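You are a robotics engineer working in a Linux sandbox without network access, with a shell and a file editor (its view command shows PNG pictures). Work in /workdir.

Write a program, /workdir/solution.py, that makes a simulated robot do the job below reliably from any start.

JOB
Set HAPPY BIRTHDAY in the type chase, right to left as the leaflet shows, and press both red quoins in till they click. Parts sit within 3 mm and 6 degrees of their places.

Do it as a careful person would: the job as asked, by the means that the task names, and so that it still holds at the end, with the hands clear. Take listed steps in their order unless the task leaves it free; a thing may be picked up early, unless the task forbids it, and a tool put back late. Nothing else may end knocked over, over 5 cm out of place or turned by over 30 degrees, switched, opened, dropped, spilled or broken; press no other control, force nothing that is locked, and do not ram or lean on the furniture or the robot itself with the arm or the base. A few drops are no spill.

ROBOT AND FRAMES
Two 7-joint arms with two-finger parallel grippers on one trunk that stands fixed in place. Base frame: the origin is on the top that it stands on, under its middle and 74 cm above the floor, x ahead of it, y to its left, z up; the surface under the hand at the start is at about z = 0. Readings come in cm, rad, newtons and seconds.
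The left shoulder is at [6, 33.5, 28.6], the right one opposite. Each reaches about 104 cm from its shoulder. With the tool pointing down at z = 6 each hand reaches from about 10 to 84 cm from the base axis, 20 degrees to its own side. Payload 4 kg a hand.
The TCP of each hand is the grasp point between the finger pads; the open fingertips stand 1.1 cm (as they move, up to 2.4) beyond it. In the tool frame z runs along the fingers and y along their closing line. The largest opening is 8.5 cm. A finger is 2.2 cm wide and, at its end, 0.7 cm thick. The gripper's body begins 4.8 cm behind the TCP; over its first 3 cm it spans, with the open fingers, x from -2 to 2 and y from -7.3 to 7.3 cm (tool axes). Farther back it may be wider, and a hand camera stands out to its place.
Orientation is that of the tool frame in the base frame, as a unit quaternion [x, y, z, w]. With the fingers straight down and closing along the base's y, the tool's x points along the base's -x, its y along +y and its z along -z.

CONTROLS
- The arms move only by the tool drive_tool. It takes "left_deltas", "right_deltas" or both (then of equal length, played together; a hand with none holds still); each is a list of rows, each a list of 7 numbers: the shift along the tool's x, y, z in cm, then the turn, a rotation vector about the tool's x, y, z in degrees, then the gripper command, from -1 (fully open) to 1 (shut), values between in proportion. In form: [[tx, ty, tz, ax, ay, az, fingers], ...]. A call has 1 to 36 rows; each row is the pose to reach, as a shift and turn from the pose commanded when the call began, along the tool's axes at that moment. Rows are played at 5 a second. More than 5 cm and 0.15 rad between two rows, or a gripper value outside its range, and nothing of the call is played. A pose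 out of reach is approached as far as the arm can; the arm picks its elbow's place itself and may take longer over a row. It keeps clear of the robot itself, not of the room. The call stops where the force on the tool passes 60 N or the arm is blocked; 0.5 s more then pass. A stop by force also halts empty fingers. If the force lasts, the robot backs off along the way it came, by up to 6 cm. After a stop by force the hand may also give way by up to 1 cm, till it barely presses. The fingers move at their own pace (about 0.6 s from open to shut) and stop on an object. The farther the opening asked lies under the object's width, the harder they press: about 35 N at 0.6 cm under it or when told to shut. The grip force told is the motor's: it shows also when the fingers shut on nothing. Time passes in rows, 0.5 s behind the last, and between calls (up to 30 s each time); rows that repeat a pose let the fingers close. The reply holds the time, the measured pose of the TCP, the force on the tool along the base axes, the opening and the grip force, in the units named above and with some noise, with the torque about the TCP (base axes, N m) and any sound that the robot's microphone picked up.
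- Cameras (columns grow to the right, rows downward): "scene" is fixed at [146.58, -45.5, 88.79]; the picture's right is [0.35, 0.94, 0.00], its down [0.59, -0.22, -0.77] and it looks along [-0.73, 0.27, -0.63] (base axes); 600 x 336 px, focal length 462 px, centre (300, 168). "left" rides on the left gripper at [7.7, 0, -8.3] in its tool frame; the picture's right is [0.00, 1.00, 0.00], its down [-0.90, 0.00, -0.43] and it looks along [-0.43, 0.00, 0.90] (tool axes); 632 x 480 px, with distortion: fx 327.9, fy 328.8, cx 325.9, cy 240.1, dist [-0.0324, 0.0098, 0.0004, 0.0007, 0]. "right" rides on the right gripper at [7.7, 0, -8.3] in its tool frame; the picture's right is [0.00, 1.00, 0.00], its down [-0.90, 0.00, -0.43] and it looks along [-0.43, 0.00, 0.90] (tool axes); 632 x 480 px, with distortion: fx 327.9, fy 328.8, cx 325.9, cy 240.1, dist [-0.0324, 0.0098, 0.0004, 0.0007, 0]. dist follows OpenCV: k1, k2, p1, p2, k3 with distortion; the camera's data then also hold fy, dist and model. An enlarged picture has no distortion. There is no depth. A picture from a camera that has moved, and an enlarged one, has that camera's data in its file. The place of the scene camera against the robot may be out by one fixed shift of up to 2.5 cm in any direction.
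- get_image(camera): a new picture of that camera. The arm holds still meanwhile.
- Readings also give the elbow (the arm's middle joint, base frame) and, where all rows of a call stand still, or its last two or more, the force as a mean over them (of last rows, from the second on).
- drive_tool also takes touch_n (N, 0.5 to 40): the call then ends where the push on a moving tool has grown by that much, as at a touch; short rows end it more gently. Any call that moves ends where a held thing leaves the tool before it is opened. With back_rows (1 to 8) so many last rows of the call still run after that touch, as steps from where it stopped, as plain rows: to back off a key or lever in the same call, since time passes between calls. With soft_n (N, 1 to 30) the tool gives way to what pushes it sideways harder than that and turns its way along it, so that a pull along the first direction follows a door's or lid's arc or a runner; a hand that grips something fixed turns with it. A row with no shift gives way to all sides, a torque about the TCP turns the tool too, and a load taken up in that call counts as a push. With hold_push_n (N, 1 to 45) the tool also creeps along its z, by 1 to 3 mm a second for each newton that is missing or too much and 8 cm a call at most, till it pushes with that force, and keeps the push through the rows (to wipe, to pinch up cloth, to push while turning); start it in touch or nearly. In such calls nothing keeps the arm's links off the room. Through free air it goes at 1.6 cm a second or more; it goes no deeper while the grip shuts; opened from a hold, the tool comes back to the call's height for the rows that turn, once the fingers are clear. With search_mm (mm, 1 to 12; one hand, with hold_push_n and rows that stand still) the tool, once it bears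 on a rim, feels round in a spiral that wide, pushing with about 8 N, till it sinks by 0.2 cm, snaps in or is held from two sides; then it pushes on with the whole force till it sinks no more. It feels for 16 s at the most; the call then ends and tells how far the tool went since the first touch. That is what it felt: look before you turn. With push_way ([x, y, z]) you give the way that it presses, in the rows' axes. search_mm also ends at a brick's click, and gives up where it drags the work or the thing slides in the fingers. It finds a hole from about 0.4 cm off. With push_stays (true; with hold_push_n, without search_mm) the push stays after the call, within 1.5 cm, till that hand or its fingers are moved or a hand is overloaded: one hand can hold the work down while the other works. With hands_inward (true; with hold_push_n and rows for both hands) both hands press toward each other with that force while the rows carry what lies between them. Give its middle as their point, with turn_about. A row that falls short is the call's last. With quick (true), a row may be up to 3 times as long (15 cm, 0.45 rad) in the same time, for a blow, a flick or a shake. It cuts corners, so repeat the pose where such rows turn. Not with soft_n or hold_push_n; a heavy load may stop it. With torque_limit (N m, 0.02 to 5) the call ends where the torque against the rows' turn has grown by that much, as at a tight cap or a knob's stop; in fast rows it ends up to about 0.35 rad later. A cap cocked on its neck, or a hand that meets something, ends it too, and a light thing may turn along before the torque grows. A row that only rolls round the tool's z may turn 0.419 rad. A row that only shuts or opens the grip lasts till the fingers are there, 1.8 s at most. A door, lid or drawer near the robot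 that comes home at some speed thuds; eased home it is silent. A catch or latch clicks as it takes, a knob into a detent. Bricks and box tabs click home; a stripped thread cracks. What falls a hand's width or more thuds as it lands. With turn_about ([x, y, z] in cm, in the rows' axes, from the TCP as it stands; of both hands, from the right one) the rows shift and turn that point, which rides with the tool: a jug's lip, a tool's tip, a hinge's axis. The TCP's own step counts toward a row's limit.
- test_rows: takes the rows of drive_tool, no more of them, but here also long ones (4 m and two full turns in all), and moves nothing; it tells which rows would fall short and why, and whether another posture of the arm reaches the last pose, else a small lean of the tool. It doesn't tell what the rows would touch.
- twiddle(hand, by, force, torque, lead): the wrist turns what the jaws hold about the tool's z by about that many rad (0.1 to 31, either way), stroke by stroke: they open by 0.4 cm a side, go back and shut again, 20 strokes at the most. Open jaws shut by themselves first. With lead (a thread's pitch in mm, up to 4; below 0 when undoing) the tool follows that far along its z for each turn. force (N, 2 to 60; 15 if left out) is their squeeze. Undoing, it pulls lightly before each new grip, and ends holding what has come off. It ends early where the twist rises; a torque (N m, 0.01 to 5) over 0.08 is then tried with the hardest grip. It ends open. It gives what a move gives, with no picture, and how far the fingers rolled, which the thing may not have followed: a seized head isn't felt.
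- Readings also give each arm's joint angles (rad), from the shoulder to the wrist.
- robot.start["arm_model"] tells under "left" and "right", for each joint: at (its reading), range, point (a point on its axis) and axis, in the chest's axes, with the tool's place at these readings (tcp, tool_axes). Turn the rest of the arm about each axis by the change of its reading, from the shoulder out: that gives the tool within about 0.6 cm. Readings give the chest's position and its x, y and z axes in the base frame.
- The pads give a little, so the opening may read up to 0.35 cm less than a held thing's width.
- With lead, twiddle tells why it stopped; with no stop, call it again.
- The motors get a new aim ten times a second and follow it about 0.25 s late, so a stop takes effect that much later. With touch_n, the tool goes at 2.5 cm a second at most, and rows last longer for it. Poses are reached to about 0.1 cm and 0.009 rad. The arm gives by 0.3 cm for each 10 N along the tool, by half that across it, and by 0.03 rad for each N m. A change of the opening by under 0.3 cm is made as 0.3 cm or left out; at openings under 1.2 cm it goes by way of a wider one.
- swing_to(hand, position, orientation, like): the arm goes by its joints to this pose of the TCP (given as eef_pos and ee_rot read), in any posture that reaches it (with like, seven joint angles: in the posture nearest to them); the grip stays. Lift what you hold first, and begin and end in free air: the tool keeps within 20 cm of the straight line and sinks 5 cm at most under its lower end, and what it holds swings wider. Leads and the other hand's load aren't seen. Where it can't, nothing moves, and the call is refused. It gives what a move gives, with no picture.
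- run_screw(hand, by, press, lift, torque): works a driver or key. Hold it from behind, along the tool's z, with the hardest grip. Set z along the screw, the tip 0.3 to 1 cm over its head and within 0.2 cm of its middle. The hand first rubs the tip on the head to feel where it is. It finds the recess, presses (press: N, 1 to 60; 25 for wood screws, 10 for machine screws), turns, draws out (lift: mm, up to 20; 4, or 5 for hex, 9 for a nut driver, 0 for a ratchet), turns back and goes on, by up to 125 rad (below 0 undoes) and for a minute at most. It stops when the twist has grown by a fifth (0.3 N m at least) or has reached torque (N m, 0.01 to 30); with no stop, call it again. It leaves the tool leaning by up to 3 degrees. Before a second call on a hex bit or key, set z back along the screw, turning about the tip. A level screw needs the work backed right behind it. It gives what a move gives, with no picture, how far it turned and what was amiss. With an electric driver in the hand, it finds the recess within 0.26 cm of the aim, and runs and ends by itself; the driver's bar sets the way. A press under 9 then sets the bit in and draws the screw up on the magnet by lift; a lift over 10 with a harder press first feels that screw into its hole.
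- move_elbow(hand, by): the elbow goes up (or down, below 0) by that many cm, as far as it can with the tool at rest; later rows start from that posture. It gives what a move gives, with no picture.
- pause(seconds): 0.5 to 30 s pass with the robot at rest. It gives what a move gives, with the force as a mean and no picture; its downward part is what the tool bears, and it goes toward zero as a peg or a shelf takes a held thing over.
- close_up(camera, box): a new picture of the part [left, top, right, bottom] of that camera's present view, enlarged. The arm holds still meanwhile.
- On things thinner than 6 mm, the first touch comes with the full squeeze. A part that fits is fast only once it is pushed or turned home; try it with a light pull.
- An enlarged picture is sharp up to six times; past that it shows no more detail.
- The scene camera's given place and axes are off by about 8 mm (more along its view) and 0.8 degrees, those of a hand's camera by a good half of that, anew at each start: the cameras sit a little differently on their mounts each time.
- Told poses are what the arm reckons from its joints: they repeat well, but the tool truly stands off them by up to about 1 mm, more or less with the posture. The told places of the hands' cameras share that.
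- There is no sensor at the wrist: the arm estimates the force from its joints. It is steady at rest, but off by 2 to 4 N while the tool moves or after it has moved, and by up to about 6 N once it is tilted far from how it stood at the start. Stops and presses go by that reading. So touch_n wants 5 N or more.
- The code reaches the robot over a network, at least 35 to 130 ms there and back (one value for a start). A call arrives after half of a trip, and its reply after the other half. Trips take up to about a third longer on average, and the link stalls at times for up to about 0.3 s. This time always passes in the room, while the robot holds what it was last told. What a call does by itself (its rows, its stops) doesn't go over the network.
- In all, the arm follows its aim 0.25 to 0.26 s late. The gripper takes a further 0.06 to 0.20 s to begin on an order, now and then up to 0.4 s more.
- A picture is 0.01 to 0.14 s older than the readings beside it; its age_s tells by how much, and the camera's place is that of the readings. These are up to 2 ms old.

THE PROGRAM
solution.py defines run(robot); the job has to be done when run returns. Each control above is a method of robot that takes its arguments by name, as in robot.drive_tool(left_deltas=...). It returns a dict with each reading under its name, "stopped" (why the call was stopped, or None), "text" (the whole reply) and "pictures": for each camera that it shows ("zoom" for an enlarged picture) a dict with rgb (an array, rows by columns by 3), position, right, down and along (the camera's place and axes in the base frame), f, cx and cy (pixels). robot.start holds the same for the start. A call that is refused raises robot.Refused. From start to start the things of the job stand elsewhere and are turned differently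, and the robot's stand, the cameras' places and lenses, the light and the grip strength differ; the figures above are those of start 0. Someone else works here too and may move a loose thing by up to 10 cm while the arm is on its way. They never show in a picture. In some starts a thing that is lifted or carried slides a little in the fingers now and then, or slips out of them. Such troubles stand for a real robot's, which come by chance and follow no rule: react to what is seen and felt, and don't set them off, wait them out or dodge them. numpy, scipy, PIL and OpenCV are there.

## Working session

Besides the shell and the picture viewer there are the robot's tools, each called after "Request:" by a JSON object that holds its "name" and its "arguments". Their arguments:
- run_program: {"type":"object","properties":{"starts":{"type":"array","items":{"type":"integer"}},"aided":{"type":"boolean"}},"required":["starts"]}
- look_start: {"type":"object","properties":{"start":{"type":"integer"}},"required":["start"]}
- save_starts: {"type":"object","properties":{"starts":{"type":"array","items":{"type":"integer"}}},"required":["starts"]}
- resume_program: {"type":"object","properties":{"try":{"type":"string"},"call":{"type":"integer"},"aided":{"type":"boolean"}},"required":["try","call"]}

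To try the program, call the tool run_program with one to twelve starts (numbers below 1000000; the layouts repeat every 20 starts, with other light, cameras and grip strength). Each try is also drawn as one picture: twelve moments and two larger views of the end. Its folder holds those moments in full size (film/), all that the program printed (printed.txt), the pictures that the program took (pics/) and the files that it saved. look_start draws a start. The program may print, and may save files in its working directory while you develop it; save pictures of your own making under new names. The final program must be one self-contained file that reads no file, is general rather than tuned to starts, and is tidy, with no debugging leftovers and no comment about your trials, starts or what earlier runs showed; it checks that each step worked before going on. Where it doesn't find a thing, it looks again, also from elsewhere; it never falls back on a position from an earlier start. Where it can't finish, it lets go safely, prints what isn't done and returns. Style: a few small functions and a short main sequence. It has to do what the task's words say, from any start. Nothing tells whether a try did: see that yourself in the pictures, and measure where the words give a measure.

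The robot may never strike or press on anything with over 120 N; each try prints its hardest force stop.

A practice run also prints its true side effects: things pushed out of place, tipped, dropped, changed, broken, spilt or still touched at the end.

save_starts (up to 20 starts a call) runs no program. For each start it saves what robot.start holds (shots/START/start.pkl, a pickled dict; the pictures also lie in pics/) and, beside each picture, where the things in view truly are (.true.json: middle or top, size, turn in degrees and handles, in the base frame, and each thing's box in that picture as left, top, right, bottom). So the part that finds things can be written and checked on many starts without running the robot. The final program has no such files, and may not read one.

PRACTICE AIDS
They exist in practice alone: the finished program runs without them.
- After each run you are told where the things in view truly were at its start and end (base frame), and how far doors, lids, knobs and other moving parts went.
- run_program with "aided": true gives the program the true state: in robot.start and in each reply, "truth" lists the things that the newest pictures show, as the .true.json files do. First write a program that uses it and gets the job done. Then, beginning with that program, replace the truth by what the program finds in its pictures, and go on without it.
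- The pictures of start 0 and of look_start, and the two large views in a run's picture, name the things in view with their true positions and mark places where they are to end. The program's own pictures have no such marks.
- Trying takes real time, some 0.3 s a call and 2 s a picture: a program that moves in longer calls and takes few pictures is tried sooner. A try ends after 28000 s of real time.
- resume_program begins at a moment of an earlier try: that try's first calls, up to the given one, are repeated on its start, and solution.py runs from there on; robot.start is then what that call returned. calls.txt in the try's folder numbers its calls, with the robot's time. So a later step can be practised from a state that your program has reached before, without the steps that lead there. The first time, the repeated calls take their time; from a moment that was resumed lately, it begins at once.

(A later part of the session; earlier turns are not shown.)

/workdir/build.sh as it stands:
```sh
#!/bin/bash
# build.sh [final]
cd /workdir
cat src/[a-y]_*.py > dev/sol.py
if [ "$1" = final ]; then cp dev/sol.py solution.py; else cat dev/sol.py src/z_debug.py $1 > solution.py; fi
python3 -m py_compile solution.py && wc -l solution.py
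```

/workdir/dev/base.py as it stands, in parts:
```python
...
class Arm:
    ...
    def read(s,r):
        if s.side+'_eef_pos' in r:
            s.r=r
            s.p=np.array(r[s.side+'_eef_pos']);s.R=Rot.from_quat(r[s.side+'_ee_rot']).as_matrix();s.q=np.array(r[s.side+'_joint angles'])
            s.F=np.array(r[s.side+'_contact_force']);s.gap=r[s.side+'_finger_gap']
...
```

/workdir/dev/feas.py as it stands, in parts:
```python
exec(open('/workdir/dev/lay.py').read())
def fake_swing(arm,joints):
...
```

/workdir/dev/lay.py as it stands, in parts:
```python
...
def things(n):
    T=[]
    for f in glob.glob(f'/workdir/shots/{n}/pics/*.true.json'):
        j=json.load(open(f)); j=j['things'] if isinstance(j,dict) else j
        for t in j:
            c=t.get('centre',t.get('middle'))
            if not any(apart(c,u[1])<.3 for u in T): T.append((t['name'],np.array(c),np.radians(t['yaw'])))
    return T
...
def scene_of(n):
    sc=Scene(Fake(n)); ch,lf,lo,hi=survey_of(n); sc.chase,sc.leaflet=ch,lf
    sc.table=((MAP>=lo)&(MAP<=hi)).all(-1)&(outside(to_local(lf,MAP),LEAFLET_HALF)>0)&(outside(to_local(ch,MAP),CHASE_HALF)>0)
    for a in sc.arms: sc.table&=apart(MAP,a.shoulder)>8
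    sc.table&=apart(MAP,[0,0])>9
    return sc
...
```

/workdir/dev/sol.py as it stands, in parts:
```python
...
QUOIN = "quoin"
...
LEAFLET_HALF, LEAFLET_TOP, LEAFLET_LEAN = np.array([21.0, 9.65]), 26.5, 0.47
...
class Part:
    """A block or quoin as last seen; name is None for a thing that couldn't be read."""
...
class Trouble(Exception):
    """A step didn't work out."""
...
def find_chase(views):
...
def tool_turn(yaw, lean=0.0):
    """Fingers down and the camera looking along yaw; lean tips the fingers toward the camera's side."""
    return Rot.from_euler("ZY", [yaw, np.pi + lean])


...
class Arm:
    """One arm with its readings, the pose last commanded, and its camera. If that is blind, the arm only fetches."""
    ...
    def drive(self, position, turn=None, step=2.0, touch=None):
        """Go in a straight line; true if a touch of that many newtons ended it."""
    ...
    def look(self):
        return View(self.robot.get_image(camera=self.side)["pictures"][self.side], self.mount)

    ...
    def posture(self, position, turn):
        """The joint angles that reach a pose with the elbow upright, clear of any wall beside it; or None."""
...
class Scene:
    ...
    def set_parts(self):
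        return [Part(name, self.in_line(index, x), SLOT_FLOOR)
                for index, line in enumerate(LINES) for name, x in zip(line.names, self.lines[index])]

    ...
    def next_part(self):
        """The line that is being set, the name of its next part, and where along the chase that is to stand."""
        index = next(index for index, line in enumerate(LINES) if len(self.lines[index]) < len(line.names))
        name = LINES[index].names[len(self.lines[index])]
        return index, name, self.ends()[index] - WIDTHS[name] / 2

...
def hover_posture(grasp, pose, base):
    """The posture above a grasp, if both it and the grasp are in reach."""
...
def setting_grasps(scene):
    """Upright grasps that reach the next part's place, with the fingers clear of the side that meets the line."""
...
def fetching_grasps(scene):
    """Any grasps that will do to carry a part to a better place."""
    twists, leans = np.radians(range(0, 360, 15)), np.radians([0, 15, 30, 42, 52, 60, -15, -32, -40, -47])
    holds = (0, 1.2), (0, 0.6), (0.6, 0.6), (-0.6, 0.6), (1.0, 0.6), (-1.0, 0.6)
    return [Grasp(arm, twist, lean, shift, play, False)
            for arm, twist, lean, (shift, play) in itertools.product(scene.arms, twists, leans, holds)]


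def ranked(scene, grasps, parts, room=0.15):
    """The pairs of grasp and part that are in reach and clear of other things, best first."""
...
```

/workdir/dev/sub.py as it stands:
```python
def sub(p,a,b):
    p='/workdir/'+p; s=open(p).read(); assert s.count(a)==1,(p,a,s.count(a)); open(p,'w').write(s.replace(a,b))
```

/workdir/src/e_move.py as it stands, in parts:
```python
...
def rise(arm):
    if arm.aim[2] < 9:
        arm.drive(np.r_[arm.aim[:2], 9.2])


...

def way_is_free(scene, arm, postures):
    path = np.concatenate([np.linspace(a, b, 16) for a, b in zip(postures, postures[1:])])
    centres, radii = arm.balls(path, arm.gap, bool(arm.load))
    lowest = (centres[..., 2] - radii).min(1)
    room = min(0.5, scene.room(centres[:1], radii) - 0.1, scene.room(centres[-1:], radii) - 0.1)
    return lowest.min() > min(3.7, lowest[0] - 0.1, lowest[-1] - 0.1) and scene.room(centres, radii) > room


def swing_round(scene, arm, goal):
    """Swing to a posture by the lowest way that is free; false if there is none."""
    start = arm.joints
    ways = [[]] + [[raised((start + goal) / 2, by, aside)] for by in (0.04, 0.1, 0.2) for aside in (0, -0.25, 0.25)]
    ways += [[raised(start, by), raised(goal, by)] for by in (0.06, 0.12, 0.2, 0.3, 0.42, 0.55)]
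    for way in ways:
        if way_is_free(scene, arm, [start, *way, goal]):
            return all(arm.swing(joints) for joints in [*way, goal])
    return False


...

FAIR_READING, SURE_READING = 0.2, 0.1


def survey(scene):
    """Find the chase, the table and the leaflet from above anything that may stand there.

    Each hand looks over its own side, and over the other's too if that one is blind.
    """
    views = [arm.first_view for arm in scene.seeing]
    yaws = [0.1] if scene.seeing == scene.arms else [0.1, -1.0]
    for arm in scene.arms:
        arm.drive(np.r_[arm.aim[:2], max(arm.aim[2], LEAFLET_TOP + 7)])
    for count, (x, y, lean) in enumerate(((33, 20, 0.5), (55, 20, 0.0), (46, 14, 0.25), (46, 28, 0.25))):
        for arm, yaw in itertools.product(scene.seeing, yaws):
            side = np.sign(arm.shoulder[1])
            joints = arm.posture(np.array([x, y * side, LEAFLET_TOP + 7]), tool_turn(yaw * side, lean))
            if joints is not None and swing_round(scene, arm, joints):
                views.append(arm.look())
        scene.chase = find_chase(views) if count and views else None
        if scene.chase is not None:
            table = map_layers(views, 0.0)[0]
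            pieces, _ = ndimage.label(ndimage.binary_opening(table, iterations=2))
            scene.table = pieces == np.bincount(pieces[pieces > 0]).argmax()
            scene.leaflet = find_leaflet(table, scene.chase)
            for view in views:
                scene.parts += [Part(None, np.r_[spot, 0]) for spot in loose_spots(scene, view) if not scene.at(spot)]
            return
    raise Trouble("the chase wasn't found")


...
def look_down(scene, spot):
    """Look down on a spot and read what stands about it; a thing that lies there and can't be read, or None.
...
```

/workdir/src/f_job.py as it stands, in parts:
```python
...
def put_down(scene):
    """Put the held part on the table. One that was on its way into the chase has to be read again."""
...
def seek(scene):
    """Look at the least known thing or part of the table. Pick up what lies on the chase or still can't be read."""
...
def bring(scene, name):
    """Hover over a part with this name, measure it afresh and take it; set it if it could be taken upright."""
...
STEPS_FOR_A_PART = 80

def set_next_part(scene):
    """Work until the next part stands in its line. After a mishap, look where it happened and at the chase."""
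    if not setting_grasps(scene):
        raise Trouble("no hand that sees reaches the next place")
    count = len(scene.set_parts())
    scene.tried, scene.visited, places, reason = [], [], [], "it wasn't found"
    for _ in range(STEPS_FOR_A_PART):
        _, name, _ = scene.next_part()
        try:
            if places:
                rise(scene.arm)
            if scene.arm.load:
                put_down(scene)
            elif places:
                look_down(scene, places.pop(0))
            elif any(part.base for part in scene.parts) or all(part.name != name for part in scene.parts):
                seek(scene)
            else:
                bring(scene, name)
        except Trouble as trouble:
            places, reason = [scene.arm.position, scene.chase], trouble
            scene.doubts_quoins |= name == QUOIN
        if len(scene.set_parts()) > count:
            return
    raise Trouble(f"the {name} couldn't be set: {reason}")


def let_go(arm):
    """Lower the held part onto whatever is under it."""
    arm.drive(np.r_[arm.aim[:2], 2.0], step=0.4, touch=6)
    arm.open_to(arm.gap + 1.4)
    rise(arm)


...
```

View /workdir/view/leaf.png

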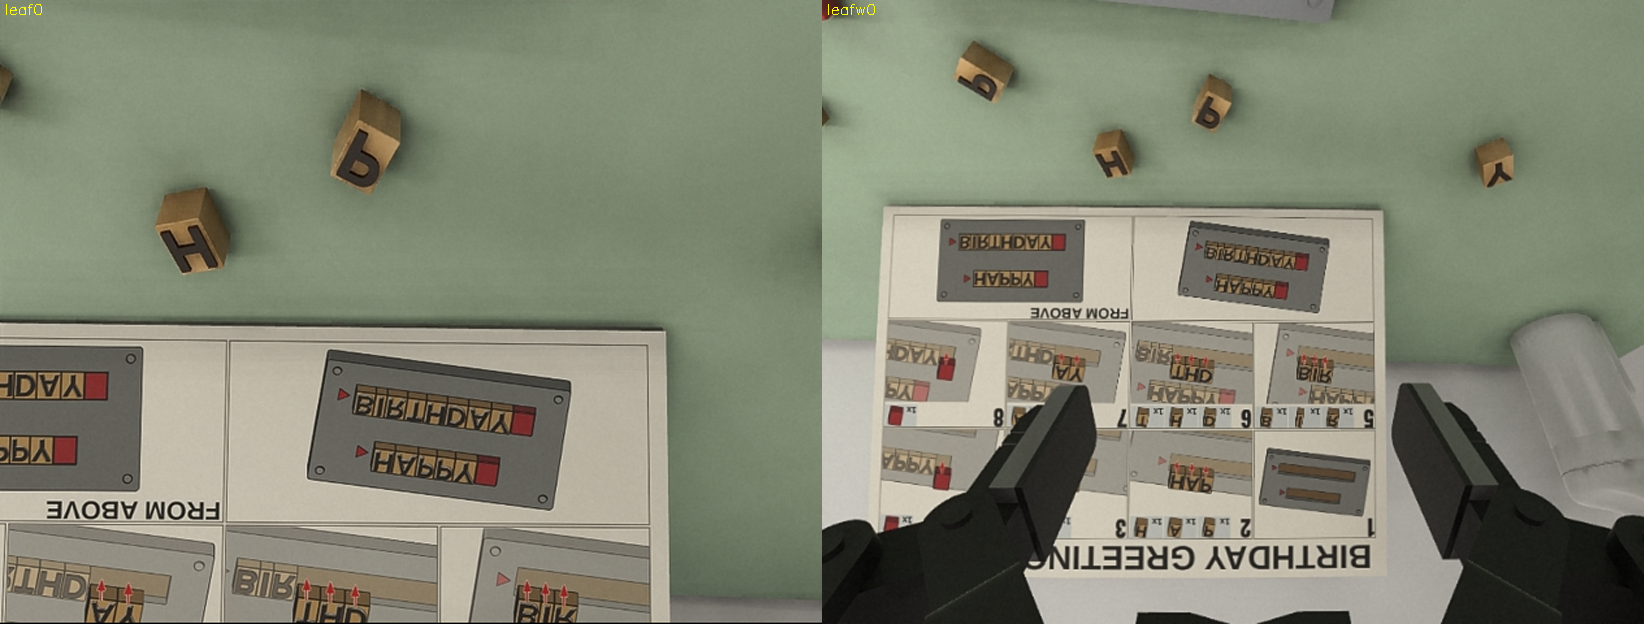

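```bash
cd /workdir && python3 - <<'E'
exec(open('dev/sub.py').read())
s=open('src/e_move.py').read()
a=s.index('def survey(scene):'); b=s.index('        if scene.chase is not None:\n            table =')
s=s[:a]+'''def look_over(scene, x, y, lean):
    """Views from a place on each hand's own side; a hand also looks over the other side if that one's is blind."""
    views = []
    for arm, yaw in itertools.product(scene.seeing, [0.1] if scene.seeing == scene.arms else [0.1, -1.0]):
        side = np.sign(arm.shoulder[1])
        joints = arm.posture(np.array([x, y * side, SURVEY_HEIGHT]), tool_turn(yaw * side, lean))
        if joints is not None and swing_round(scene, arm, joints):
            views.append(arm.look())
    return views


def survey(scene):
    """Find the chase, the table and the leaflet from above anything that may stand there."""
    views = [arm.first_view for arm in scene.seeing]
    for arm in scene.arms:
        arm.drive(np.r_[arm.aim[:2], max(arm.aim[2], SURVEY_HEIGHT)])
    for count, place in enumerate(((33, 20, 0.5), (55, 20, 0.0), (46, 14, 0.25), (46, 28, 0.25))):
        views += look_over(scene, *place)
        scene.chase = find_chase(views) if count and views else None
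'''+s[b:]
s=s.replace('FAIR_READING, SURE_READING = 0.2, 0.1\n','FAIR_READING, SURE_READING = 0.2, 0.1\nSURVEY_HEIGHT = LEAFLET_TOP + 7\n')
open('src/e_move.py','w').write(s)
E
./build.sh && python3 dev/lint.py; cat > /tmp/marg.py <<'E'
exec(open('/workdir/dev/lay.py').read())
import inspect
src=open('/workdir/src/e_move.py').read(); a=src.index('def way_is_free'); b=src.index('def swing_round')
count=[0]
def fake_swing(arm,joints): count[0]+=1; return True
Arm.swing=fake_swing
for n in (0,8,14,4,16):
    sc=scene_of(n); T=[t for t in things(n) if 'leaf' not in t[0]]
    sc.parts=[Part("H",np.r_[c[:2],yaw]) for _,c,yaw in T]
    P={arm:[] for arm in sc.arms}
    for p in sc.parts:
        for gs in (setting_grasps(sc),[g for g in fetching_grasps(sc) if g.shift==0 and g.play>1 and abs(np.sin(2*g.twist))<.01]):
            for g,_ in itertools.islice(ranked(sc,gs,[p]),2): P[g.arm].append(hover_posture(g,p.pose,0))
    for m in (0.5,1.5,2.5):
        exec(src[a:b].replace('min(0.5,',f'min({m},')); rng=np.random.default_rng(0); ok=tot=0; count[0]=0
        for arm in sc.arms:
            arm.gap=4.5
            for _ in range(150):
                i,j=rng.integers(len(P[arm]),size=2); arm.joints=P[arm][i]; tot+=1; ok+=swing_round(sc,arm,P[arm][j])
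        print(n,m,ok,tot,count[0],flush=True)
E
python3 /tmp/marg.py
```

```text
1442 solution.py
long set_next_part 25
0 0.5 300 300 376
0 1.5 300 300 379
0 2.5 300 300 385
8 0.5 300 300 326
8 1.5 300 300 331
8 2.5 295 300 324
14 0.5 300 300 302
14 1.5 300 300 305
14 2.5 300 300 310
4 0.5 300 300 374
4 1.5 300 300 374
4 2.5 300 300 375
16 0.5 300 300 362
16 1.5 300 300 366
16 2.5 300 300 373
```

```bash
cd /workdir && python3 - <<'E'
exec(open('dev/sub.py').read())
sub('src/e_move.py','room = min(0.5, scene','room = min(1.5, scene')
s=open('src/f_job.py').read()
a=s.index('def set_next_part(scene):'); b=s.index('def let_go(arm):')
s=s[:a]+'''def next_step(scene, name, places):
    """Free the hand, look at the places that need it, clear the chase or find the part; then bring it."""
    if places:
        rise(scene.arm)
    if scene.arm.load:
        put_down(scene)
    elif places:
        look_down(scene, places.pop(0))
    elif any(part.base for part in scene.parts) or all(part.name != name for part in scene.parts):
        seek(scene)
    else:
        bring(scene, name)


def set_next_part(scene):
    """Work until the next part stands in its line. After a mishap, look where it happened and at the chase."""
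    if not setting_grasps(scene):
        raise Trouble("no hand that sees reaches the next place")
    count = len(scene.set_parts())
    scene.tried, scene.visited, places, reason = [], [], [], "it wasn't found"
    for _ in range(STEPS_FOR_A_PART):
        _, name, _ = scene.next_part()
        try:
            next_step(scene, name, places)
        except Trouble as trouble:
            places, reason = [scene.arm.position, scene.chase], trouble
            scene.doubts_quoins |= name == QUOIN
        if len(scene.set_parts()) > count:
            return
    raise Trouble(f"the {name} couldn't be set: {reason}")


'''+s[b:]
open('src/f_job.py','w').write(s)
E
./build.sh && python3 dev/lint.py; cat dev/drop.py
```

```text
1447 solution.py

# ---- practice only: drop parts on purpose
_set_part, _dropped, _P = set_part, set(), 0.45
_S["cap"] = 2400
def set_part(scene, grasp):
    arm = grasp.arm
    if "rng" not in _S: _S["rng"] = np.random.default_rng(int(abs(arm.robot.start["left_eef_pos"][0] * 1000)) + 7)
    rng, key = _S["rng"], tuple(map(len, scene.lines))
    if key in _dropped or (_dropped.add(key) or rng.random() > (0.9 if scene.next_part()[1] in (QUOIN, "I") else _P)): return _set_part(scene, grasp)
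    index, name, x = scene.next_part()
    travel(scene, arm, hover_posture(grasp, scene.in_line(index, x), SLOT_FLOOR))
    u = rng.random()
    if u < 0.35: xy = arm.aim[:2] + rng.normal(0, 0.6, 2)
    elif u < 0.7: xy = to_world(scene.chase, rng.uniform(-1, 1, 2) * CHASE_HALF)
    else: xy = to_world(scene.chase, rng.uniform(-1, 1, 2) * (CHASE_HALF + 4))
    v = rng.normal(0, 0.8, 2) * (u > 0.2)
    turn = arm.turn * Rot.from_rotvec(rng.normal(0, 1, 3) * [0.1, 0.2, 0.25] * (u > 0.2))
    if not arm.can_drive(np.r_[xy - 3 * v, 9.1], turn): return _set_part(scene, grasp)
    arm.drive(np.r_[xy - 3 * v, 9.1], turn)
    s = arm.turn.inv().apply(np.r_[v, 0])
    rows = [[*(s * k).tolist(), 0, 0, 0, 1 if k < 2 else -0.1] for k in range(1, 7)]
    arm.note(arm.robot.drive_tool(**{arm.side + "_deltas": rows}))
    arm.aim, arm.opening, arm.load = arm.position, 4.7, None
    _log("DROP", name, "at", to_local(scene.chase, xy))
    raise Trouble("the part slipped out of the fingers (on purpose)")
```

```bash
cd /workdir && ./build.sh dev/drop.py
```

```text
1472 solution.py
```

Request:
{"name": "run_program", "arguments": {"starts": [1,5,9,13,4,19], "aided": true}}

```text
start 1: the program ran to its end; ended at 898 s after 655 calls; force stops 0; side effects: none; picture: runs/046_start1/film.png
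truly, at the start (base frame, cm): wooden letter h block middle [52.3, 6.9, 1.2], turned 109.0 degrees; wooden letter a block middle [83.9, -0.9, 1.2], turned -59.0 degrees; wooden letter p block middle [28.3, 16.6, 1.2], turned 29.0 degrees; wooden letter p block middle [26.8, 8.3, 1.2], turned 175.0 degrees; wooden letter y block middle [65.5, 4.1, 1.2], turned -1.0 degrees; wooden letter b block middle [79.6, -18.2, 1.2], turned 57.0 degrees; wooden letter i block middle [28.3, -17.5, 1.2], turned -103.0 degrees; wooden letter r block middle [82.7, 5.9, 1.2], turned -55.0 degrees; wooden letter t block middle [38.5, 2.4, 1.2], turned -120.0 degrees; wooden letter h block middle [67.2, -15.0, 1.2], turned 74.0 degrees; wooden letter d block middle [30.4, -3.2, 1.2], turned -103.0 degrees; wooden letter a block middle [59.0, 9.0, 1.2], turned -90.0 degrees; wooden letter y block middle [34.9, -8.7, 1.2], turned -123.0 degrees; red quoin middle [55.4, -29.3, 1.0], turned 138.0 degrees; red quoin middle [73.4, -16.2, 1.0], turned 130.0 degrees; type leaflet middle [54.2, 25.6, 13.3], turned 12.0 degrees
truly, at the end (base frame, cm): wooden letter h block middle [66.8, -22.8, 1.2], turned -23.0 degrees; wooden letter a block middle [83.9, -0.9, 1.2], turned -59.0 degrees; wooden letter p block middle [28.3, 16.6, 1.2], turned 29.0 degrees; wooden letter p block middle [38.3, -12.0, 1.2], turned -40.0 degrees; wooden letter y block middle [65.5, 4.1, 1.2], turned -1.0 degrees; wooden letter b block middle [79.6, -18.2, 1.2], turned 57.0 degrees; wooden letter i block middle [28.3, -17.5, 1.2], turned -103.0 degrees; wooden letter r block middle [82.7, 5.9, 1.2], turned -55.0 degrees; wooden letter t block middle [38.5, 2.4, 1.2], turned -120.0 degrees; wooden letter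 h block middle [57.8, -3.2, 2.0], turned 1.0 degrees; wooden letter d block middle [30.4, -3.2, 1.2], turned -103.0 degrees; wooden letter a block middle [54.4, -20.7, 1.2], turned 52.0 degrees; wooden letter y block middle [34.9, -8.7, 1.2], turned -123.0 degrees; red quoin middle [55.4, -29.3, 1.0], turned 138.0 degrees; red quoin middle [73.4, -16.2, 1.0], turned 130.0 degrees; type leaflet middle [54.2, 25.6, 13.3], turned 12.0 degrees
[ 159  236.3   163] TROUBLE the part couldn't be gripped and lifted [62.53 -2.71  5.66]
[ 177  256.6   178] TROUBLE the part couldn't be gripped and lifted [62.03 -3.39  5.67]
[ 195  277.7   193] TROUBLE the part couldn't be gripped and lifted [57.83 -3.12  5.68]
[ 206  287.0   206] TROUBLE no way was found to take the part [52.72 -3.16 16.97]
[ 215  297.5   218] TROUBLE no way was found to take the part [52.75 -3.15 16.94]
[ 224  307.9   231] TROUBLE no way was found to take the part [52.72 -3.16 16.97]
[ 372  553.2   408] TROUBLE the part didn't go into the slot [58.77 -3.23  6.57]
[ 405  590.9   437] TROUBLE the part didn't go into the slot [58.77 -3.23  6.59]
[ 436  626.2   464] TROUBLE the part didn't go into the slot [58.79 -3.16  6.59]
[ 467  662.0   491] TROUBLE the part didn't go into the slot [58.74 -3.16  6.59]
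[ 496  696.0   515] TROUBLE the part didn't go into the slot [58.75 -3.23  6.58]
[ 525  731.1   541] TROUBLE the part didn't go into the slot [58.72 -3.17  6.52]
[ 554  768.7   568] TROUBLE the part didn't go into the slot [59.18 -3.13  6.52]
[ 583  803.7   594] TROUBLE the part didn't go into the slot [58.75 -3.18  6.58]
[ 612  841.2   621] TROUBLE the part didn't go into the slot [58.78 -3.21  6.49]
[ 641  878.6   648] TROUBLE the part didn't go into the slot [58.79 -3.18  6.46]
[ 654  894.2   661] TROUBLE the H couldn't be set: the part didn't go into the slot [59.64 -8.61 17.09]
Not done (the H couldn't be set: the part didn't go into the slot). Still to set: H A P P Y quoin B I R T H D A Y quoin
[ 655  898.1   662] END [0, 0]

start 5: the program ran to its end; ended at 2072 s after 1240 calls; force stops 0; side effects: none; picture: runs/046_start5/film.png
truly, at the start (base frame, cm): wooden letter h block middle [22.9, 19.4, 1.2], turned -144.0 degrees; wooden letter a block middle [41.6, -3.8, 1.2], turned 11.0 degrees; wooden letter p block middle [34.4, 13.5, 1.2], turned 10.0 degrees; wooden letter p block middle [38.4, 27.8, 1.2], turned -164.0 degrees; wooden letter y block middle [15.7, -7.5, 1.2], turned -60.0 degrees; wooden letter b block middle [42.2, -19.0, 1.2], turned 128.0 degrees; wooden letter i block middle [33.8, 35.7, 1.2], turned 55.0 degrees; wooden letter r block middle [11.9, -18.4, 1.2], turned 12.0 degrees; wooden letter t block middle [28.4, 32.3, 1.2], turned 168.0 degrees; wooden letter h block middle [34.6, -21.8, 1.2], turned 126.0 degrees; wooden letter d block middle [25.6, 11.8, 1.2], turned 153.0 degrees; wooden letter a block middle [29.7, 25.2, 1.2], turned -110.0 degrees; wooden letter y block middle [36.1, 8.6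, 1.2], turned -50.0 degrees; red quoin middle [27.8, -28.6, 1.0], turned 178.0 degrees; red quoin middle [23.3, -37.0, 1.0], turned -105.0 degrees; type leaflet middle [58.6, -6.1, 13.3], turned -86.0 degrees
truly, at the end (base frame, cm): wooden letter h block middle [5.2, -4.7, 1.2], turned -63.0 degrees; wooden letter a block middle [7.4, -3.7, 1.2], turned 117.0 degrees; wooden letter p block middle [31.8, -4.3, 2.0], turned -90.0 degrees; wooden letter p block middle [31.8, -5.9, 2.0], turned -90.0 degrees; wooden letter y block middle [15.7, -7.5, 1.2], turned -60.0 degrees; wooden letter b block middle [26.2, -12.2, 2.0], turned -90.0 degrees; wooden letter i block middle [26.2, -10.9, 2.0], turned -90.0 degrees; wooden letter r block middle [26.2, -9.5, 2.0], turned -90.0 degrees; wooden letter t block middle [26.2, -7.6, 2.0], turned -91.0 degrees; wooden letter h block middle [31.8, -9.7, 2.0], turned -90.0 degrees; wooden letter d block middle [25.6, 11.8, 1.2], turned 153.0 degrees; wooden letter a block middle [31.8, -7.8, 2.0], turned -90.0 degrees; wooden letter y block middle [31.8, -2.5, 2.0], turned -90.0 degrees; red quoin middle [15.7, 4.8, 1.0], turned 168.0 degrees; red quoin middle [31.8, -0.4, 1.8], turned -90.0 degrees
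[ 277  502.9   324] TROUBLE the part couldn't be gripped and lifted [14.38  0.17  7.17]
[ 453  802.5   543] TROUBLE the part couldn't be gripped and lifted [ 6.1  -3.89  6.03]
[ 775 1283.4   875] TROUBLE the part slipped out of the fingers [26.21 -0.17  9.22]
[ 817 1334.9   919] TROUBLE the part couldn't be gripped and lifted [ 6.68 -4.14  7.  ]
[ 976 1575.0  1093] TROUBLE the part couldn't be gripped and lifted [ 6.52 -4.35  6.95]
[1049 1727.4  1191] TROUBLE the part couldn't be gripped and lifted [ 6.06 -3.99  6.85]
[1119 1844.3  1270] TROUBLE the part couldn't be gripped and lifted [ 6.04 -4.05  7.73]
[1239 2063.0  1419] TROUBLE the H couldn't be set: the part couldn't be gripped and lifted [37.51 49.35 17.04]
Not done (the H couldn't be set: the part couldn't be gripped and lifted). Still to set: H D A Y quoin
[1240 2071.7  1423] END [6, 4]

start 9: the program ran to its end; ended at 1473 s after 952 calls; force stops 0; side effects: none; picture: runs/046_start9/film.png
truly, at the start (base frame, cm): wooden letter h block middle [39.3, -8.9, 1.2], turned -18.0 degrees; wooden letter a block middle [40.6, -17.7, 1.2], turned -18.0 degrees; wooden letter p block middle [57.8, -22.8, 1.2], turned 49.0 degrees; wooden letter p block middle [52.1, -21.3, 1.2], turned 162.0 degrees; wooden letter y block middle [39.9, -0.5, 1.2], turned 132.0 degrees; wooden letter b block middle [71.9, 2.5, 1.2], turned -161.0 degrees; wooden letter i block middle [18.5, -14.2, 1.2], turned 109.0 degrees; wooden letter r block middle [86.1, -5.9, 1.2], turned 16.0 degrees; wooden letter t block middle [22.8, -0.5, 1.2], turned -62.0 degrees; wooden letter h block middle [87.8, -21.6, 1.2], turned -109.0 degrees; wooden letter d block middle [34.7, -10.3, 1.2], turned 125.0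 degrees; wooden letter a block middle [34.4, 2.5, 1.2], turned -85.0 degrees; wooden letter y block middle [32.6, -16.9, 1.2], turned -29.0 degrees; red quoin middle [63.9, -15.0, 1.0], turned -71.0 degrees; red quoin middle [79.6, -1.9, 1.0], turned 144.0 degrees; type leaflet middle [42.8, 21.1, 13.3], turned 7.0 degrees
truly, at the end (base frame, cm): wooden letter h block middle [59.7, -3.2, 2.0], turned 0.0 degrees; wooden letter a block middle [57.8, -3.2, 2.0], turned 0.0 degrees; wooden letter p block middle [54.2, -3.2, 2.0], turned 0.0 degrees; wooden letter p block middle [55.9, -3.2, 2.0], turned 0.0 degrees; wooden letter y block middle [52.4, -3.2, 2.0], turned 0.0 degrees; wooden letter b block middle [62.2, -8.8, 2.0], turned 0.0 degrees; wooden letter i block middle [60.9, -8.8, 2.0], turned 0.0 degrees; wooden letter r block middle [59.5, -8.8, 2.0], turned 0.0 degrees; wooden letter t block middle [57.7, -8.8, 2.0], turned 0.0 degrees; wooden letter h block middle [55.9, -8.8, 2.0], turned 0.0 degrees; wooden letter d block middle [54.1, -8.8, 2.0], turned 0.0 degrees; wooden letter a block middle [52.0, -8.8, 2.0], turned 0.0 degrees; wooden letter y block middle [50.0, -8.8, 2.0], turned 0.0 degrees; red quoin middle [47.9, -8.8, 1.8], turned 180.0 degrees; red quoin middle [50.4, -3.2, 1.8], turned 0.0 degrees; type leaflet middle [42.8, 21.1, 13.3], turned 7.0 degrees
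[ 384  568.4   412] TROUBLE the part couldn't be gripped and lifted [57.12 -8.68  4.33]
[ 952 1472.9  1044] END [6, 9]

start 13: the program ran to its end; ended at 1633 s after 1029 calls; force stops 0; side effects: none; picture: runs/046_start13/film.png
truly, at the start (base frame, cm): wooden letter h block middle [33.1, 24.2, 1.2], turned 83.0 degrees; wooden letter a block middle [28.4, -22.5, 1.2], turned -18.0 degrees; wooden letter p block middle [8.9, 14.9, 1.2], turned -78.0 degrees; wooden letter p block middle [12.9, -4.7, 1.2], turned -34.0 degrees; wooden letter y block middle [44.2, -4.8, 1.2], turned 95.0 degrees; wooden letter b block middle [30.4, -36.0, 1.2], turned 174.0 degrees; wooden letter i block middle [39.2, 17.5, 1.2], turned 137.0 degrees; wooden letter r block middle [39.9, -25.0, 1.2], turned -11.0 degrees; wooden letter t block middle [27.2, 34.0, 1.2], turned 30.0 degrees; wooden letter h block middle [29.3, 9.9, 1.2], turned 100.0 degrees; wooden letter d block middle [18.2, -17.2, 1.2], turned -41.0 degrees; wooden letter a block middle [10.7, 2.7, 1.2], turned -168.0 degrees; wooden letter y block middle [36.7, 7.2, 1.2], turned -53.0 degrees; red quoin middle [40.3, -19.1, 1.0], turned -169.0 degrees; red quoin middle [18.8, -23.6, 1.0], turned -80.0 degrees; type leaflet middle [60.6, -1.5, 13.3], turned -98.0 degrees
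truly, at the end (base frame, cm): wooden letter h block middle [31.8, -9.7, 2.0], turned -90.0 degrees; wooden letter a block middle [31.8, -7.8, 2.0], turned -90.0 degrees; wooden letter p block middle [31.8, -5.9, 2.0], turned -90.0 degrees; wooden letter p block middle [31.8, -4.3, 2.0], turned -90.0 degrees; wooden letter y block middle [31.8, -2.5, 2.0], turned -90.0 degrees; wooden letter b block middle [26.2, -12.2, 2.0], turned -90.0 degrees; wooden letter i block middle [26.2, -10.9, 2.0], turned 90.0 degrees; wooden letter r block middle [26.2, -9.5, 2.0], turned -90.0 degrees; wooden letter t block middle [26.2, -7.7, 2.0], turned -89.0 degrees; wooden letter h block middle [34.6, 15.9, 1.2], turned -96.0 degrees; wooden letter d block middle [18.2, -17.2, 1.2], turned -41.0 degrees; wooden letter a block middle [10.7, 2.7, 1.2], turned -168.0 degrees; wooden letter y block middle [36.7, 7.2, 1.2], turned -53.0 degrees; red quoin middle [31.8, -0.4, 1.8], turned -90.0 degrees; red quoin middle [18.4, 12.9, 1.0], turned 142.0 degrees
[  51  104.3    58] TROUBLE the part slipped out of the fingers [29.47  9.62  8.42]
[ 342  547.6   376] TROUBLE the part slipped out of the fingers [15.74 -4.11 32.61]
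[ 715 1182.2   791] TROUBLE the fingers met something on the way down [  8.19 -26.27   3.88]
[ 806 1285.7   864] TROUBLE the fingers met something on the way down [  8.23 -26.02   4.54]
[ 880 1387.4   928] TROUBLE the right arm met something [  7.82 -25.37   6.24]
[1018 1601.9  1081] TROUBLE the H couldn't be set: the right arm met something [17.85  0.75  7.59]
Not done (the H couldn't be set: the right arm met something). Still to set: H D A Y quoin
[1029 1633.1  1101] END [6, 4]

start 4: the program ran to its end; ended at 1659 s after 1046 calls; force stops 1, the hardest at 71 N; side effects: none; picture: runs/046_start4/film.png
truly, at the start (base frame, cm): wooden letter h block middle [43.9, -16.0, 1.2], turned 46.0 degrees; wooden letter a block middle [39.7, -28.2, 1.2], turned 144.0 degrees; wooden letter p block middle [18.7, -14.4, 1.2], turned -128.0 degrees; wooden letter p block middle [34.1, 28.5, 1.2], turned -134.0 degrees; wooden letter y block middle [17.5, -9.7, 1.2], turned -136.0 degrees; wooden letter b block middle [34.7, -29.3, 1.2], turned 78.0 degrees; wooden letter i block middle [16.1, 27.3, 1.2], turned 161.0 degrees; wooden letter r block middle [8.6, -11.5, 1.2], turned -4.0 degrees; wooden letter t block middle [34.7, 11.3, 1.2], turned -41.0 degrees; wooden letter h block middle [20.7, -36.7, 1.2], turned -129.0 degrees; wooden letter d block middle [16.1, 16.3, 1.2], turned 143.0 degrees; wooden letter a block middle [11.0, 5.3, 1.2], turned -7.0 degrees; wooden letter y block middle [22.6, 12.2, 1.2], turned 27.0 degrees; red quoin middle [14.0, -16.2, 1.0], turned -109.0 degrees; red quoin middle [14.3, -28.9, 1.0], turned -109.0 degrees; type leaflet middle [59.7, -4.0, 13.3], turned -91.0 degrees
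truly, at the end (base frame, cm): wooden letter h block middle [31.8, -14.7, 2.0], turned -90.0 degrees; wooden letter a block middle [26.2, -7.1, 2.0], turned -90.0 degrees; wooden letter p block middle [31.8, -10.8, 2.0], turned -89.0 degrees; wooden letter p block middle [31.8, -9.2, 2.0], turned -89.0 degrees; wooden letter y block middle [26.2, -5.0, 2.0], turned -90.0 degrees; wooden letter b block middle [26.2, -17.2, 2.0], turned -90.0 degrees; wooden letter i block middle [26.2, -15.8, 2.0], turned -90.0 degrees; wooden letter r block middle [26.2, -14.4, 2.0], turned -90.0 degrees; wooden letter t block middle [26.2, -12.7, 2.0], turned -90.0 degrees; wooden letter h block middle [26.2, -10.9, 2.0], turned -90.0 degrees; wooden letter d block middle [26.2, -9.0, 2.0], turned -90.0 degrees; wooden letter a block middle [31.8, -12.7, 2.0], turned -91.0 degrees; wooden letter y block middle [31.8, -7.4, 2.0], turned -89.0 degrees; red quoin middle [26.2, -2.9, 1.8], turned -90.0 degrees; red quoin middle [31.8, -5.4, 1.8], turned 90.0 degrees
[ 101  186.8   114] TROUBLE the part couldn't be gripped and lifted [ 19.15 -14.09   3.56]
[ 389  593.0   401] TROUBLE the left arm met something [ 25.83 -11.56   4.63]
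[1046 1659.1  1151] END [6, 9]

start 19: the program ran to its end; ended at 2051 s after 1274 calls; force stops 0; side effects: none; picture: runs/046_start19/film.png
truly, at the start (base frame, cm): wooden letter h block middle [56.3, -3.1, 1.2], turned 24.0 degrees; wooden letter a block middle [43.2, -3.2, 1.2], turned 160.0 degrees; wooden letter p block middle [79.4, 4.2, 1.2], turned -88.0 degrees; wooden letter p block middle [66.6, -10.3, 1.2], turned -57.0 degrees; wooden letter y block middle [49.6, 21.5, 1.2], turned 97.0 degrees; wooden letter b block middle [40.3, 7.2, 1.2], turned 64.0 degrees; wooden letter i block middle [61.5, -3.6, 1.2], turned -169.0 degrees; wooden letter r block middle [33.0, -6.5, 1.2], turned -125.0 degrees; wooden letter t block middle [73.5, 4.4, 1.2], turned 52.0 degrees; wooden letter h block middle [27.7, -2.4, 1.2], turned 135.0 degrees; wooden letter d block middle [73.5, 18.0, 1.2], turned -69.0 degrees; wooden letter a block middle [66.0, 26.4, 1.2], turned 39.0 degrees; wooden letter y block middle [78.3, -7.7, 1.2], turned 88.0 degrees; red quoin middle [38.9, 1.9, 1.0], turned -154.0 degrees; red quoin middle [42.0, 15.9, 1.0], turned 34.0 degrees; wooden letter e block middle [37.7, 11.9, 1.2], turned -178.0 degrees
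truly, at the end (base frame, cm): wooden letter h block middle [54.1, 8.8, 2.0], turned -180.0 degrees; wooden letter a block middle [58.0, 8.8, 2.0], turned -180.0 degrees; wooden letter p block middle [54.1, 3.2, 2.0], turned 180.0 degrees; wooden letter p block middle [55.8, 3.2, 2.0], turned 178.0 degrees; wooden letter y block middle [57.6, 3.2, 2.0], turned 179.0 degrees; wooden letter b block middle [47.8, 8.8, 2.0], turned -180.0 degrees; wooden letter i block middle [49.2, 8.8, 2.0], turned -180.0 degrees; wooden letter r block middle [50.6, 8.8, 2.0], turned -180.0 degrees; wooden letter t block middle [52.3, 8.8, 2.0], turned -180.0 degrees; wooden letter h block middle [50.3, 3.2, 2.0], turned 180.0 degrees; wooden letter d block middle [56.0, 8.8, 2.0], turned -179.0 degrees; wooden letter a block middle [52.2, 3.2, 2.0], turned 180.0 degrees; wooden letter y block middle [60.0, 8.8, 2.0], turned 180.0 degrees; red quoin middle [59.6, 3.2, 1.8], turned 0.0 degrees; red quoin middle [62.1, 8.8, 1.8], turned -180.0 degrees; type leaflet middle [58.8, -24.8, 13.3], turned 180.0 degrees
[ 160  221.9   158] TROUBLE the part slipped out of the fingers [65.55 -8.78  8.6 ]
[ 609  962.2   686] TROUBLE the part slipped out of the fingers [30.5  14.35  7.47]
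[ 655 1008.8   722] TROUBLE the part couldn't be gripped and lifted [56.95  8.76  4.34]
[ 711 1123.9   796] TROUBLE the part slipped out of the fingers [24.92  7.01  5.51]
[1274 2050.7  1435] END [6, 9]
```

```bash
cd /workdir && dev/lg 046_start13 | grep -v "aim_camera\|measure_chase\|verify\|TEXT\|darkest" | awk -F'[][]' '{split($2,a," "); if (a[1]>=640) print}' | cut -c1-200 | head -90
```

```text
[ 641 1070.3   717] > put_down 
[ 647 1087.6   731] > seek 
[ 651 1094.9   736] < look_down None  TRUE [('t block', [16.2, 5.8, 1.2], -61.0, 0)]
[ 651 1094.9   736] > bring  T
[ 653 1099.4   738] < hover_over (G(right tw180 ln0 sh0.41 pl1.1 direct) T[ 16.27   5.84 -60.93]b0.0m0.02) 
[ 656 1099.4   739] > take  G(right tw180 ln0 sh0.41 pl1.1 direct) T[ 16.26   5.84 -60.95]b0.0m0.03
[ 662 1107.7   744] > set_part  G(right tw180 ln0 sh0.41 pl1.1 direct)
[ 666 1112.9   749] < lower_into_slot 1.96 asked 1.96 sideways -0.04
[ 671 1119.3   754] < set_part None ends [-5.5  1.8]
[ 671 1119.3   754] > seek 
[ 675 1123.3   758] < look_down None None[  8.54 -27.15   0.  ]b0.0m1.00[2.8 2.8] TRUE []
[ 675 1123.3   758] > seek 
[ 677 1139.5   765]   REFUSED swing_to left [ 13.77 -27.15  17.01] it found no way there; nothing moved
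[ 678 1139.5   765]   REFUSED swing_to left [ 13.07 -24.53  17.01] it found no way there; nothing moved
[ 679 1139.5   765]   REFUSED swing_to left [ 13.07 -29.77  17.01] it found no way there; nothing moved
[ 680 1139.5   765]   REFUSED swing_to left [ 11.15 -22.62  17.01] it found no way there; nothing moved
[ 681 1139.5   765]   REFUSED swing_to left [  8.54 -21.92  17.01] it found no way there; nothing moved
[ 682 1139.5   765]   REFUSED swing_to left [  9.48 -27.15  17.82] it found no way there; nothing moved
[ 683 1139.5   765]   REFUSED swing_to left [  9.35 -27.62  17.82] it found no way there; nothing moved
[ 684 1139.5   765]   REFUSED swing_to left [  9.01 -27.96  17.82] it found no way there; nothing moved
[ 685 1139.5   766]   REFUSED swing_to left [  9.35 -26.68  17.82] it found no way there; nothing moved
[ 686 1139.5   766]   REFUSED swing_to left [  5.92 -22.62  17.01] it found no way there; nothing moved
[ 687 1139.5   766]   REFUSED swing_to left [  9.01 -26.34  17.82] it found no way there; nothing moved
[ 688 1139.5   766]   REFUSED swing_to left [  8.54 -26.21  17.82] it found no way there; nothing moved
[ 691 1143.3   769] < look_down None[  8.21 -27.19  14.04]b0.0m1.00 None[  8.21 -27.19  14.04]b0.0m1.00[2.79 2.25] TRUE [('h block', [8.2, -27.0, 0.9], 104.0, 90)]
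[ 691 1143.3   769] > seek 
[ 692 1143.3   769]   REFUSED swing_to left [ 13.44 -27.19  17.01] it found no way there; nothing moved
[ 693 1143.3   769]   REFUSED swing_to left [ 12.74 -24.58  17.01] it found no way there; nothing moved
[ 694 1143.3   769]   REFUSED swing_to left [ 12.74 -29.81  17.01] it found no way there; nothing moved
[ 695 1143.3   769]   REFUSED swing_to left [ 10.83 -22.66  17.01] it found no way there; nothing moved
[ 696 1143.3   769]   REFUSED swing_to left [  8.21 -21.96  17.01] it found no way there; nothing moved
[ 697 1143.3   770]   REFUSED swing_to left [  9.15 -27.19  17.82] it found no way there; nothing moved
[ 698 1143.3   770]   REFUSED swing_to left [  8.68 -28.01  17.82] it found no way there; nothing moved
[ 699 1143.3   770]   REFUSED swing_to left [  9.02 -27.66  17.82] it found no way there; nothing moved
[ 700 1143.3   770]   REFUSED swing_to left [  9.02 -26.72  17.82] it found no way there; nothing moved
[ 701 1143.3   770]   REFUSED swing_to left [  5.59 -22.66  17.01] it found no way there; nothing moved
[ 702 1143.3   770]   REFUSED swing_to left [  8.68 -26.38  17.82] it found no way there; nothing moved
[ 705 1145.9   772] < look_down None[  8.17 -27.19  14.04]b0.0m1.00 None[  8.17 -27.19  14.04]b0.0m1.00[2.77 2.23] TRUE [('h block', [8.2, -27.0, 0.9], 104.0, 90)]
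[ 705 1145.9   772] > recover  None[  8.17 -27.19  14.04]b0.0m1.00
[ 707 1156.7   777] > take_stray  None[  8.17 -27.19  14.04]b0.0m1.00
[ 709 1169.5   784]   REFUSED swing_to right [  7.93 -26.24   7.34] it found no way there; nothing moved
[ 710 1169.5   784]   REFUSED swing_to right [  7.93 -26.24   7.34] it found no way there; nothing moved
[ 712 1179.0   789] < hover_over (G(right tw255 ln-47 sh0.00 pl1.2 fetch) None[  8.17 -27.19  14.04]b-0.25m1.00) 
[ 712 1179.0   789] > take  G(right tw255 ln-47 sh0.00 pl1.2 fetch) None[  8.17 -27.19  14.04]b-0.25m1.00
[ 715 1182.2   791] TROUBLE the fingers met something on the way down [  8.19 -26.27   3.88]
[ 718 1191.3   795]   REFUSED swing_to left [ 13.42 -26.27  17.01] it found no way there; nothing moved
[ 719 1191.3   795]   REFUSED swing_to left [ 12.72 -23.65  17.01] it found no way there; nothing moved
[ 720 1191.3   795]   REFUSED swing_to left [ 12.72 -28.89  17.01] it found no way there; nothing moved
[ 721 1191.3   795]   REFUSED swing_to left [ 10.81 -21.74  17.01] it found no way there; nothing moved
[ 722 1191.3   796]   REFUSED swing_to left [  8.19 -21.04  17.01] it found no way there; nothing moved
[ 723 1191.3   796]   REFUSED swing_to left [  9.13 -26.27  17.82] it found no way there; nothing moved
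[ 724 1191.3   796]   REFUSED swing_to left [  9.   -26.74  17.82] it found no way there; nothing moved
[ 725 1191.3   796]   REFUSED swing_to left [  8.66 -27.08  17.82] it found no way there; nothing moved
[ 726 1191.3   796]   REFUSED swing_to left [  9.   -25.8   17.82] it found no way there; nothing moved
[ 727 1191.3   796]   REFUSED swing_to left [  5.57 -21.74  17.01] it found no way there; nothing moved
[ 728 1191.3   796]   REFUSED swing_to left [  8.66 -25.46  17.82] it found no way there; nothing moved
[ 729 1191.3   796]   REFUSED swing_to left [  8.19 -25.33  17.82] it found no way there; nothing moved
[ 732 1195.0   799] < look_down None[  8.21 -27.22  14.04]b0.0m1.00 None[  8.21 -27.22  14.04]b0.0m1.00[2.79 2.23] TRUE [('h block', [8.2, -27.0, 0.9], 104.0, 90)]
[ 734 1198.0   801] < look_down None None[  8.21 -27.22  14.04]b0.0m1.00[2.79 2.23] TRUE [('a block', [31.8, -7.8, 2.0], -90.0, 0), ('p block', [31.8, -5.9, 2.0], -90.0, 0), ('p block', [31.8, -4.3, 2
[ 734 1198.0   801] > seek 
[ 736 1200.6   803] < look_down None None[  8.21 -27.22  14.04]b0.0m1.00[2.79 2.23] TRUE []
[ 736 1200.6   803] > seek 
[ 738 1203.1   805] < look_down None None[  8.21 -27.22  14.04]b0.0m1.00[2.79 2.23] TRUE []
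[ 738 1203.1   805] > seek 
[ 740 1205.6   807] < look_down None None[  8.21 -27.22  14.04]b0.0m1.00[2.79 2.23] TRUE []
[ 740 1205.6   807] > seek 
[ 742 1208.4   809] < look_down None None[  8.21 -27.22  14.04]b0.0m1.00[2.79 2.23] TRUE []
[ 742 1208.4   809] > seek 
[ 744 1209.6   810] < look_down None None[  8.21 -27.22  14.04]b0.0m1.00[2.79 2.23] TRUE []
[ 744 1209.6   810] > seek 
[ 746 1213.7   813] < look_down None None[  8.21 -27.22  14.04]b0.0m1.00[2.79 2.23] TRUE []
[ 746 1213.7   813] > seek 
[ 749 1216.8   816] < look_down None None[  8.21 -27.22  14.04]b0.0m1.00[2.79 2.23] TRUE [('red quoin', [18.4, 12.9, 1.0], 142.0, 0)]
[ 749 1216.8   816] > seek 
[ 752 1218.7   818] < look_down None None[  8.21 -27.22  14.04]b0.0m1.00[2.79 2.23] TRUE [('red quoin', [18.4, 12.9, 1.0], 142.0, 0)]
[ 752 1218.7   818] > seek 
[ 754 1221.3   821] < look_down None None[  8.21 -27.22  14.04]b0.0m1.00[2.79 2.23] TRUE []
[ 754 1221.3   821] > seek 
[ 756 1223.9   823] < look_down None None[  8.21 -27.22  14.04]b0.0m1.00[2.79 2.23] TRUE []
[ 756 1223.9   823] > seek 
[ 758 1226.5   825] < look_down None None[  8.21 -27.22  14.04]b0.0m1.00[2.79 2.23] TRUE []
[ 758 1226.5   825] > seek 
[ 760 1227.8   826] < look_down None None[  8.21 -27.22  14.04]b0.0m1.00[2.79 2.23] TRUE []
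[ 760 1227.8   826] > seek 
[ 764 1235.3   830] < look_down None None[  8.66 -26.85  90.  ]b0.0m1.00[2.4  2.08] TRUE []
[ 764 1235.3   830] > seek 
[ 766 1237.9   832] < look_down None None[  8.66 -26.85  90.  ]b0.0m1.00[2.4  2.08] TRUE []
[ 766 1237.9   832] > seek 
[ 768 1240.4   835] < look_down None None[  8.66 -26.85  90.  ]b0.0m1.00[2.4  2.08] TRUE []
[ 768 1240.4   835] > seek 
```

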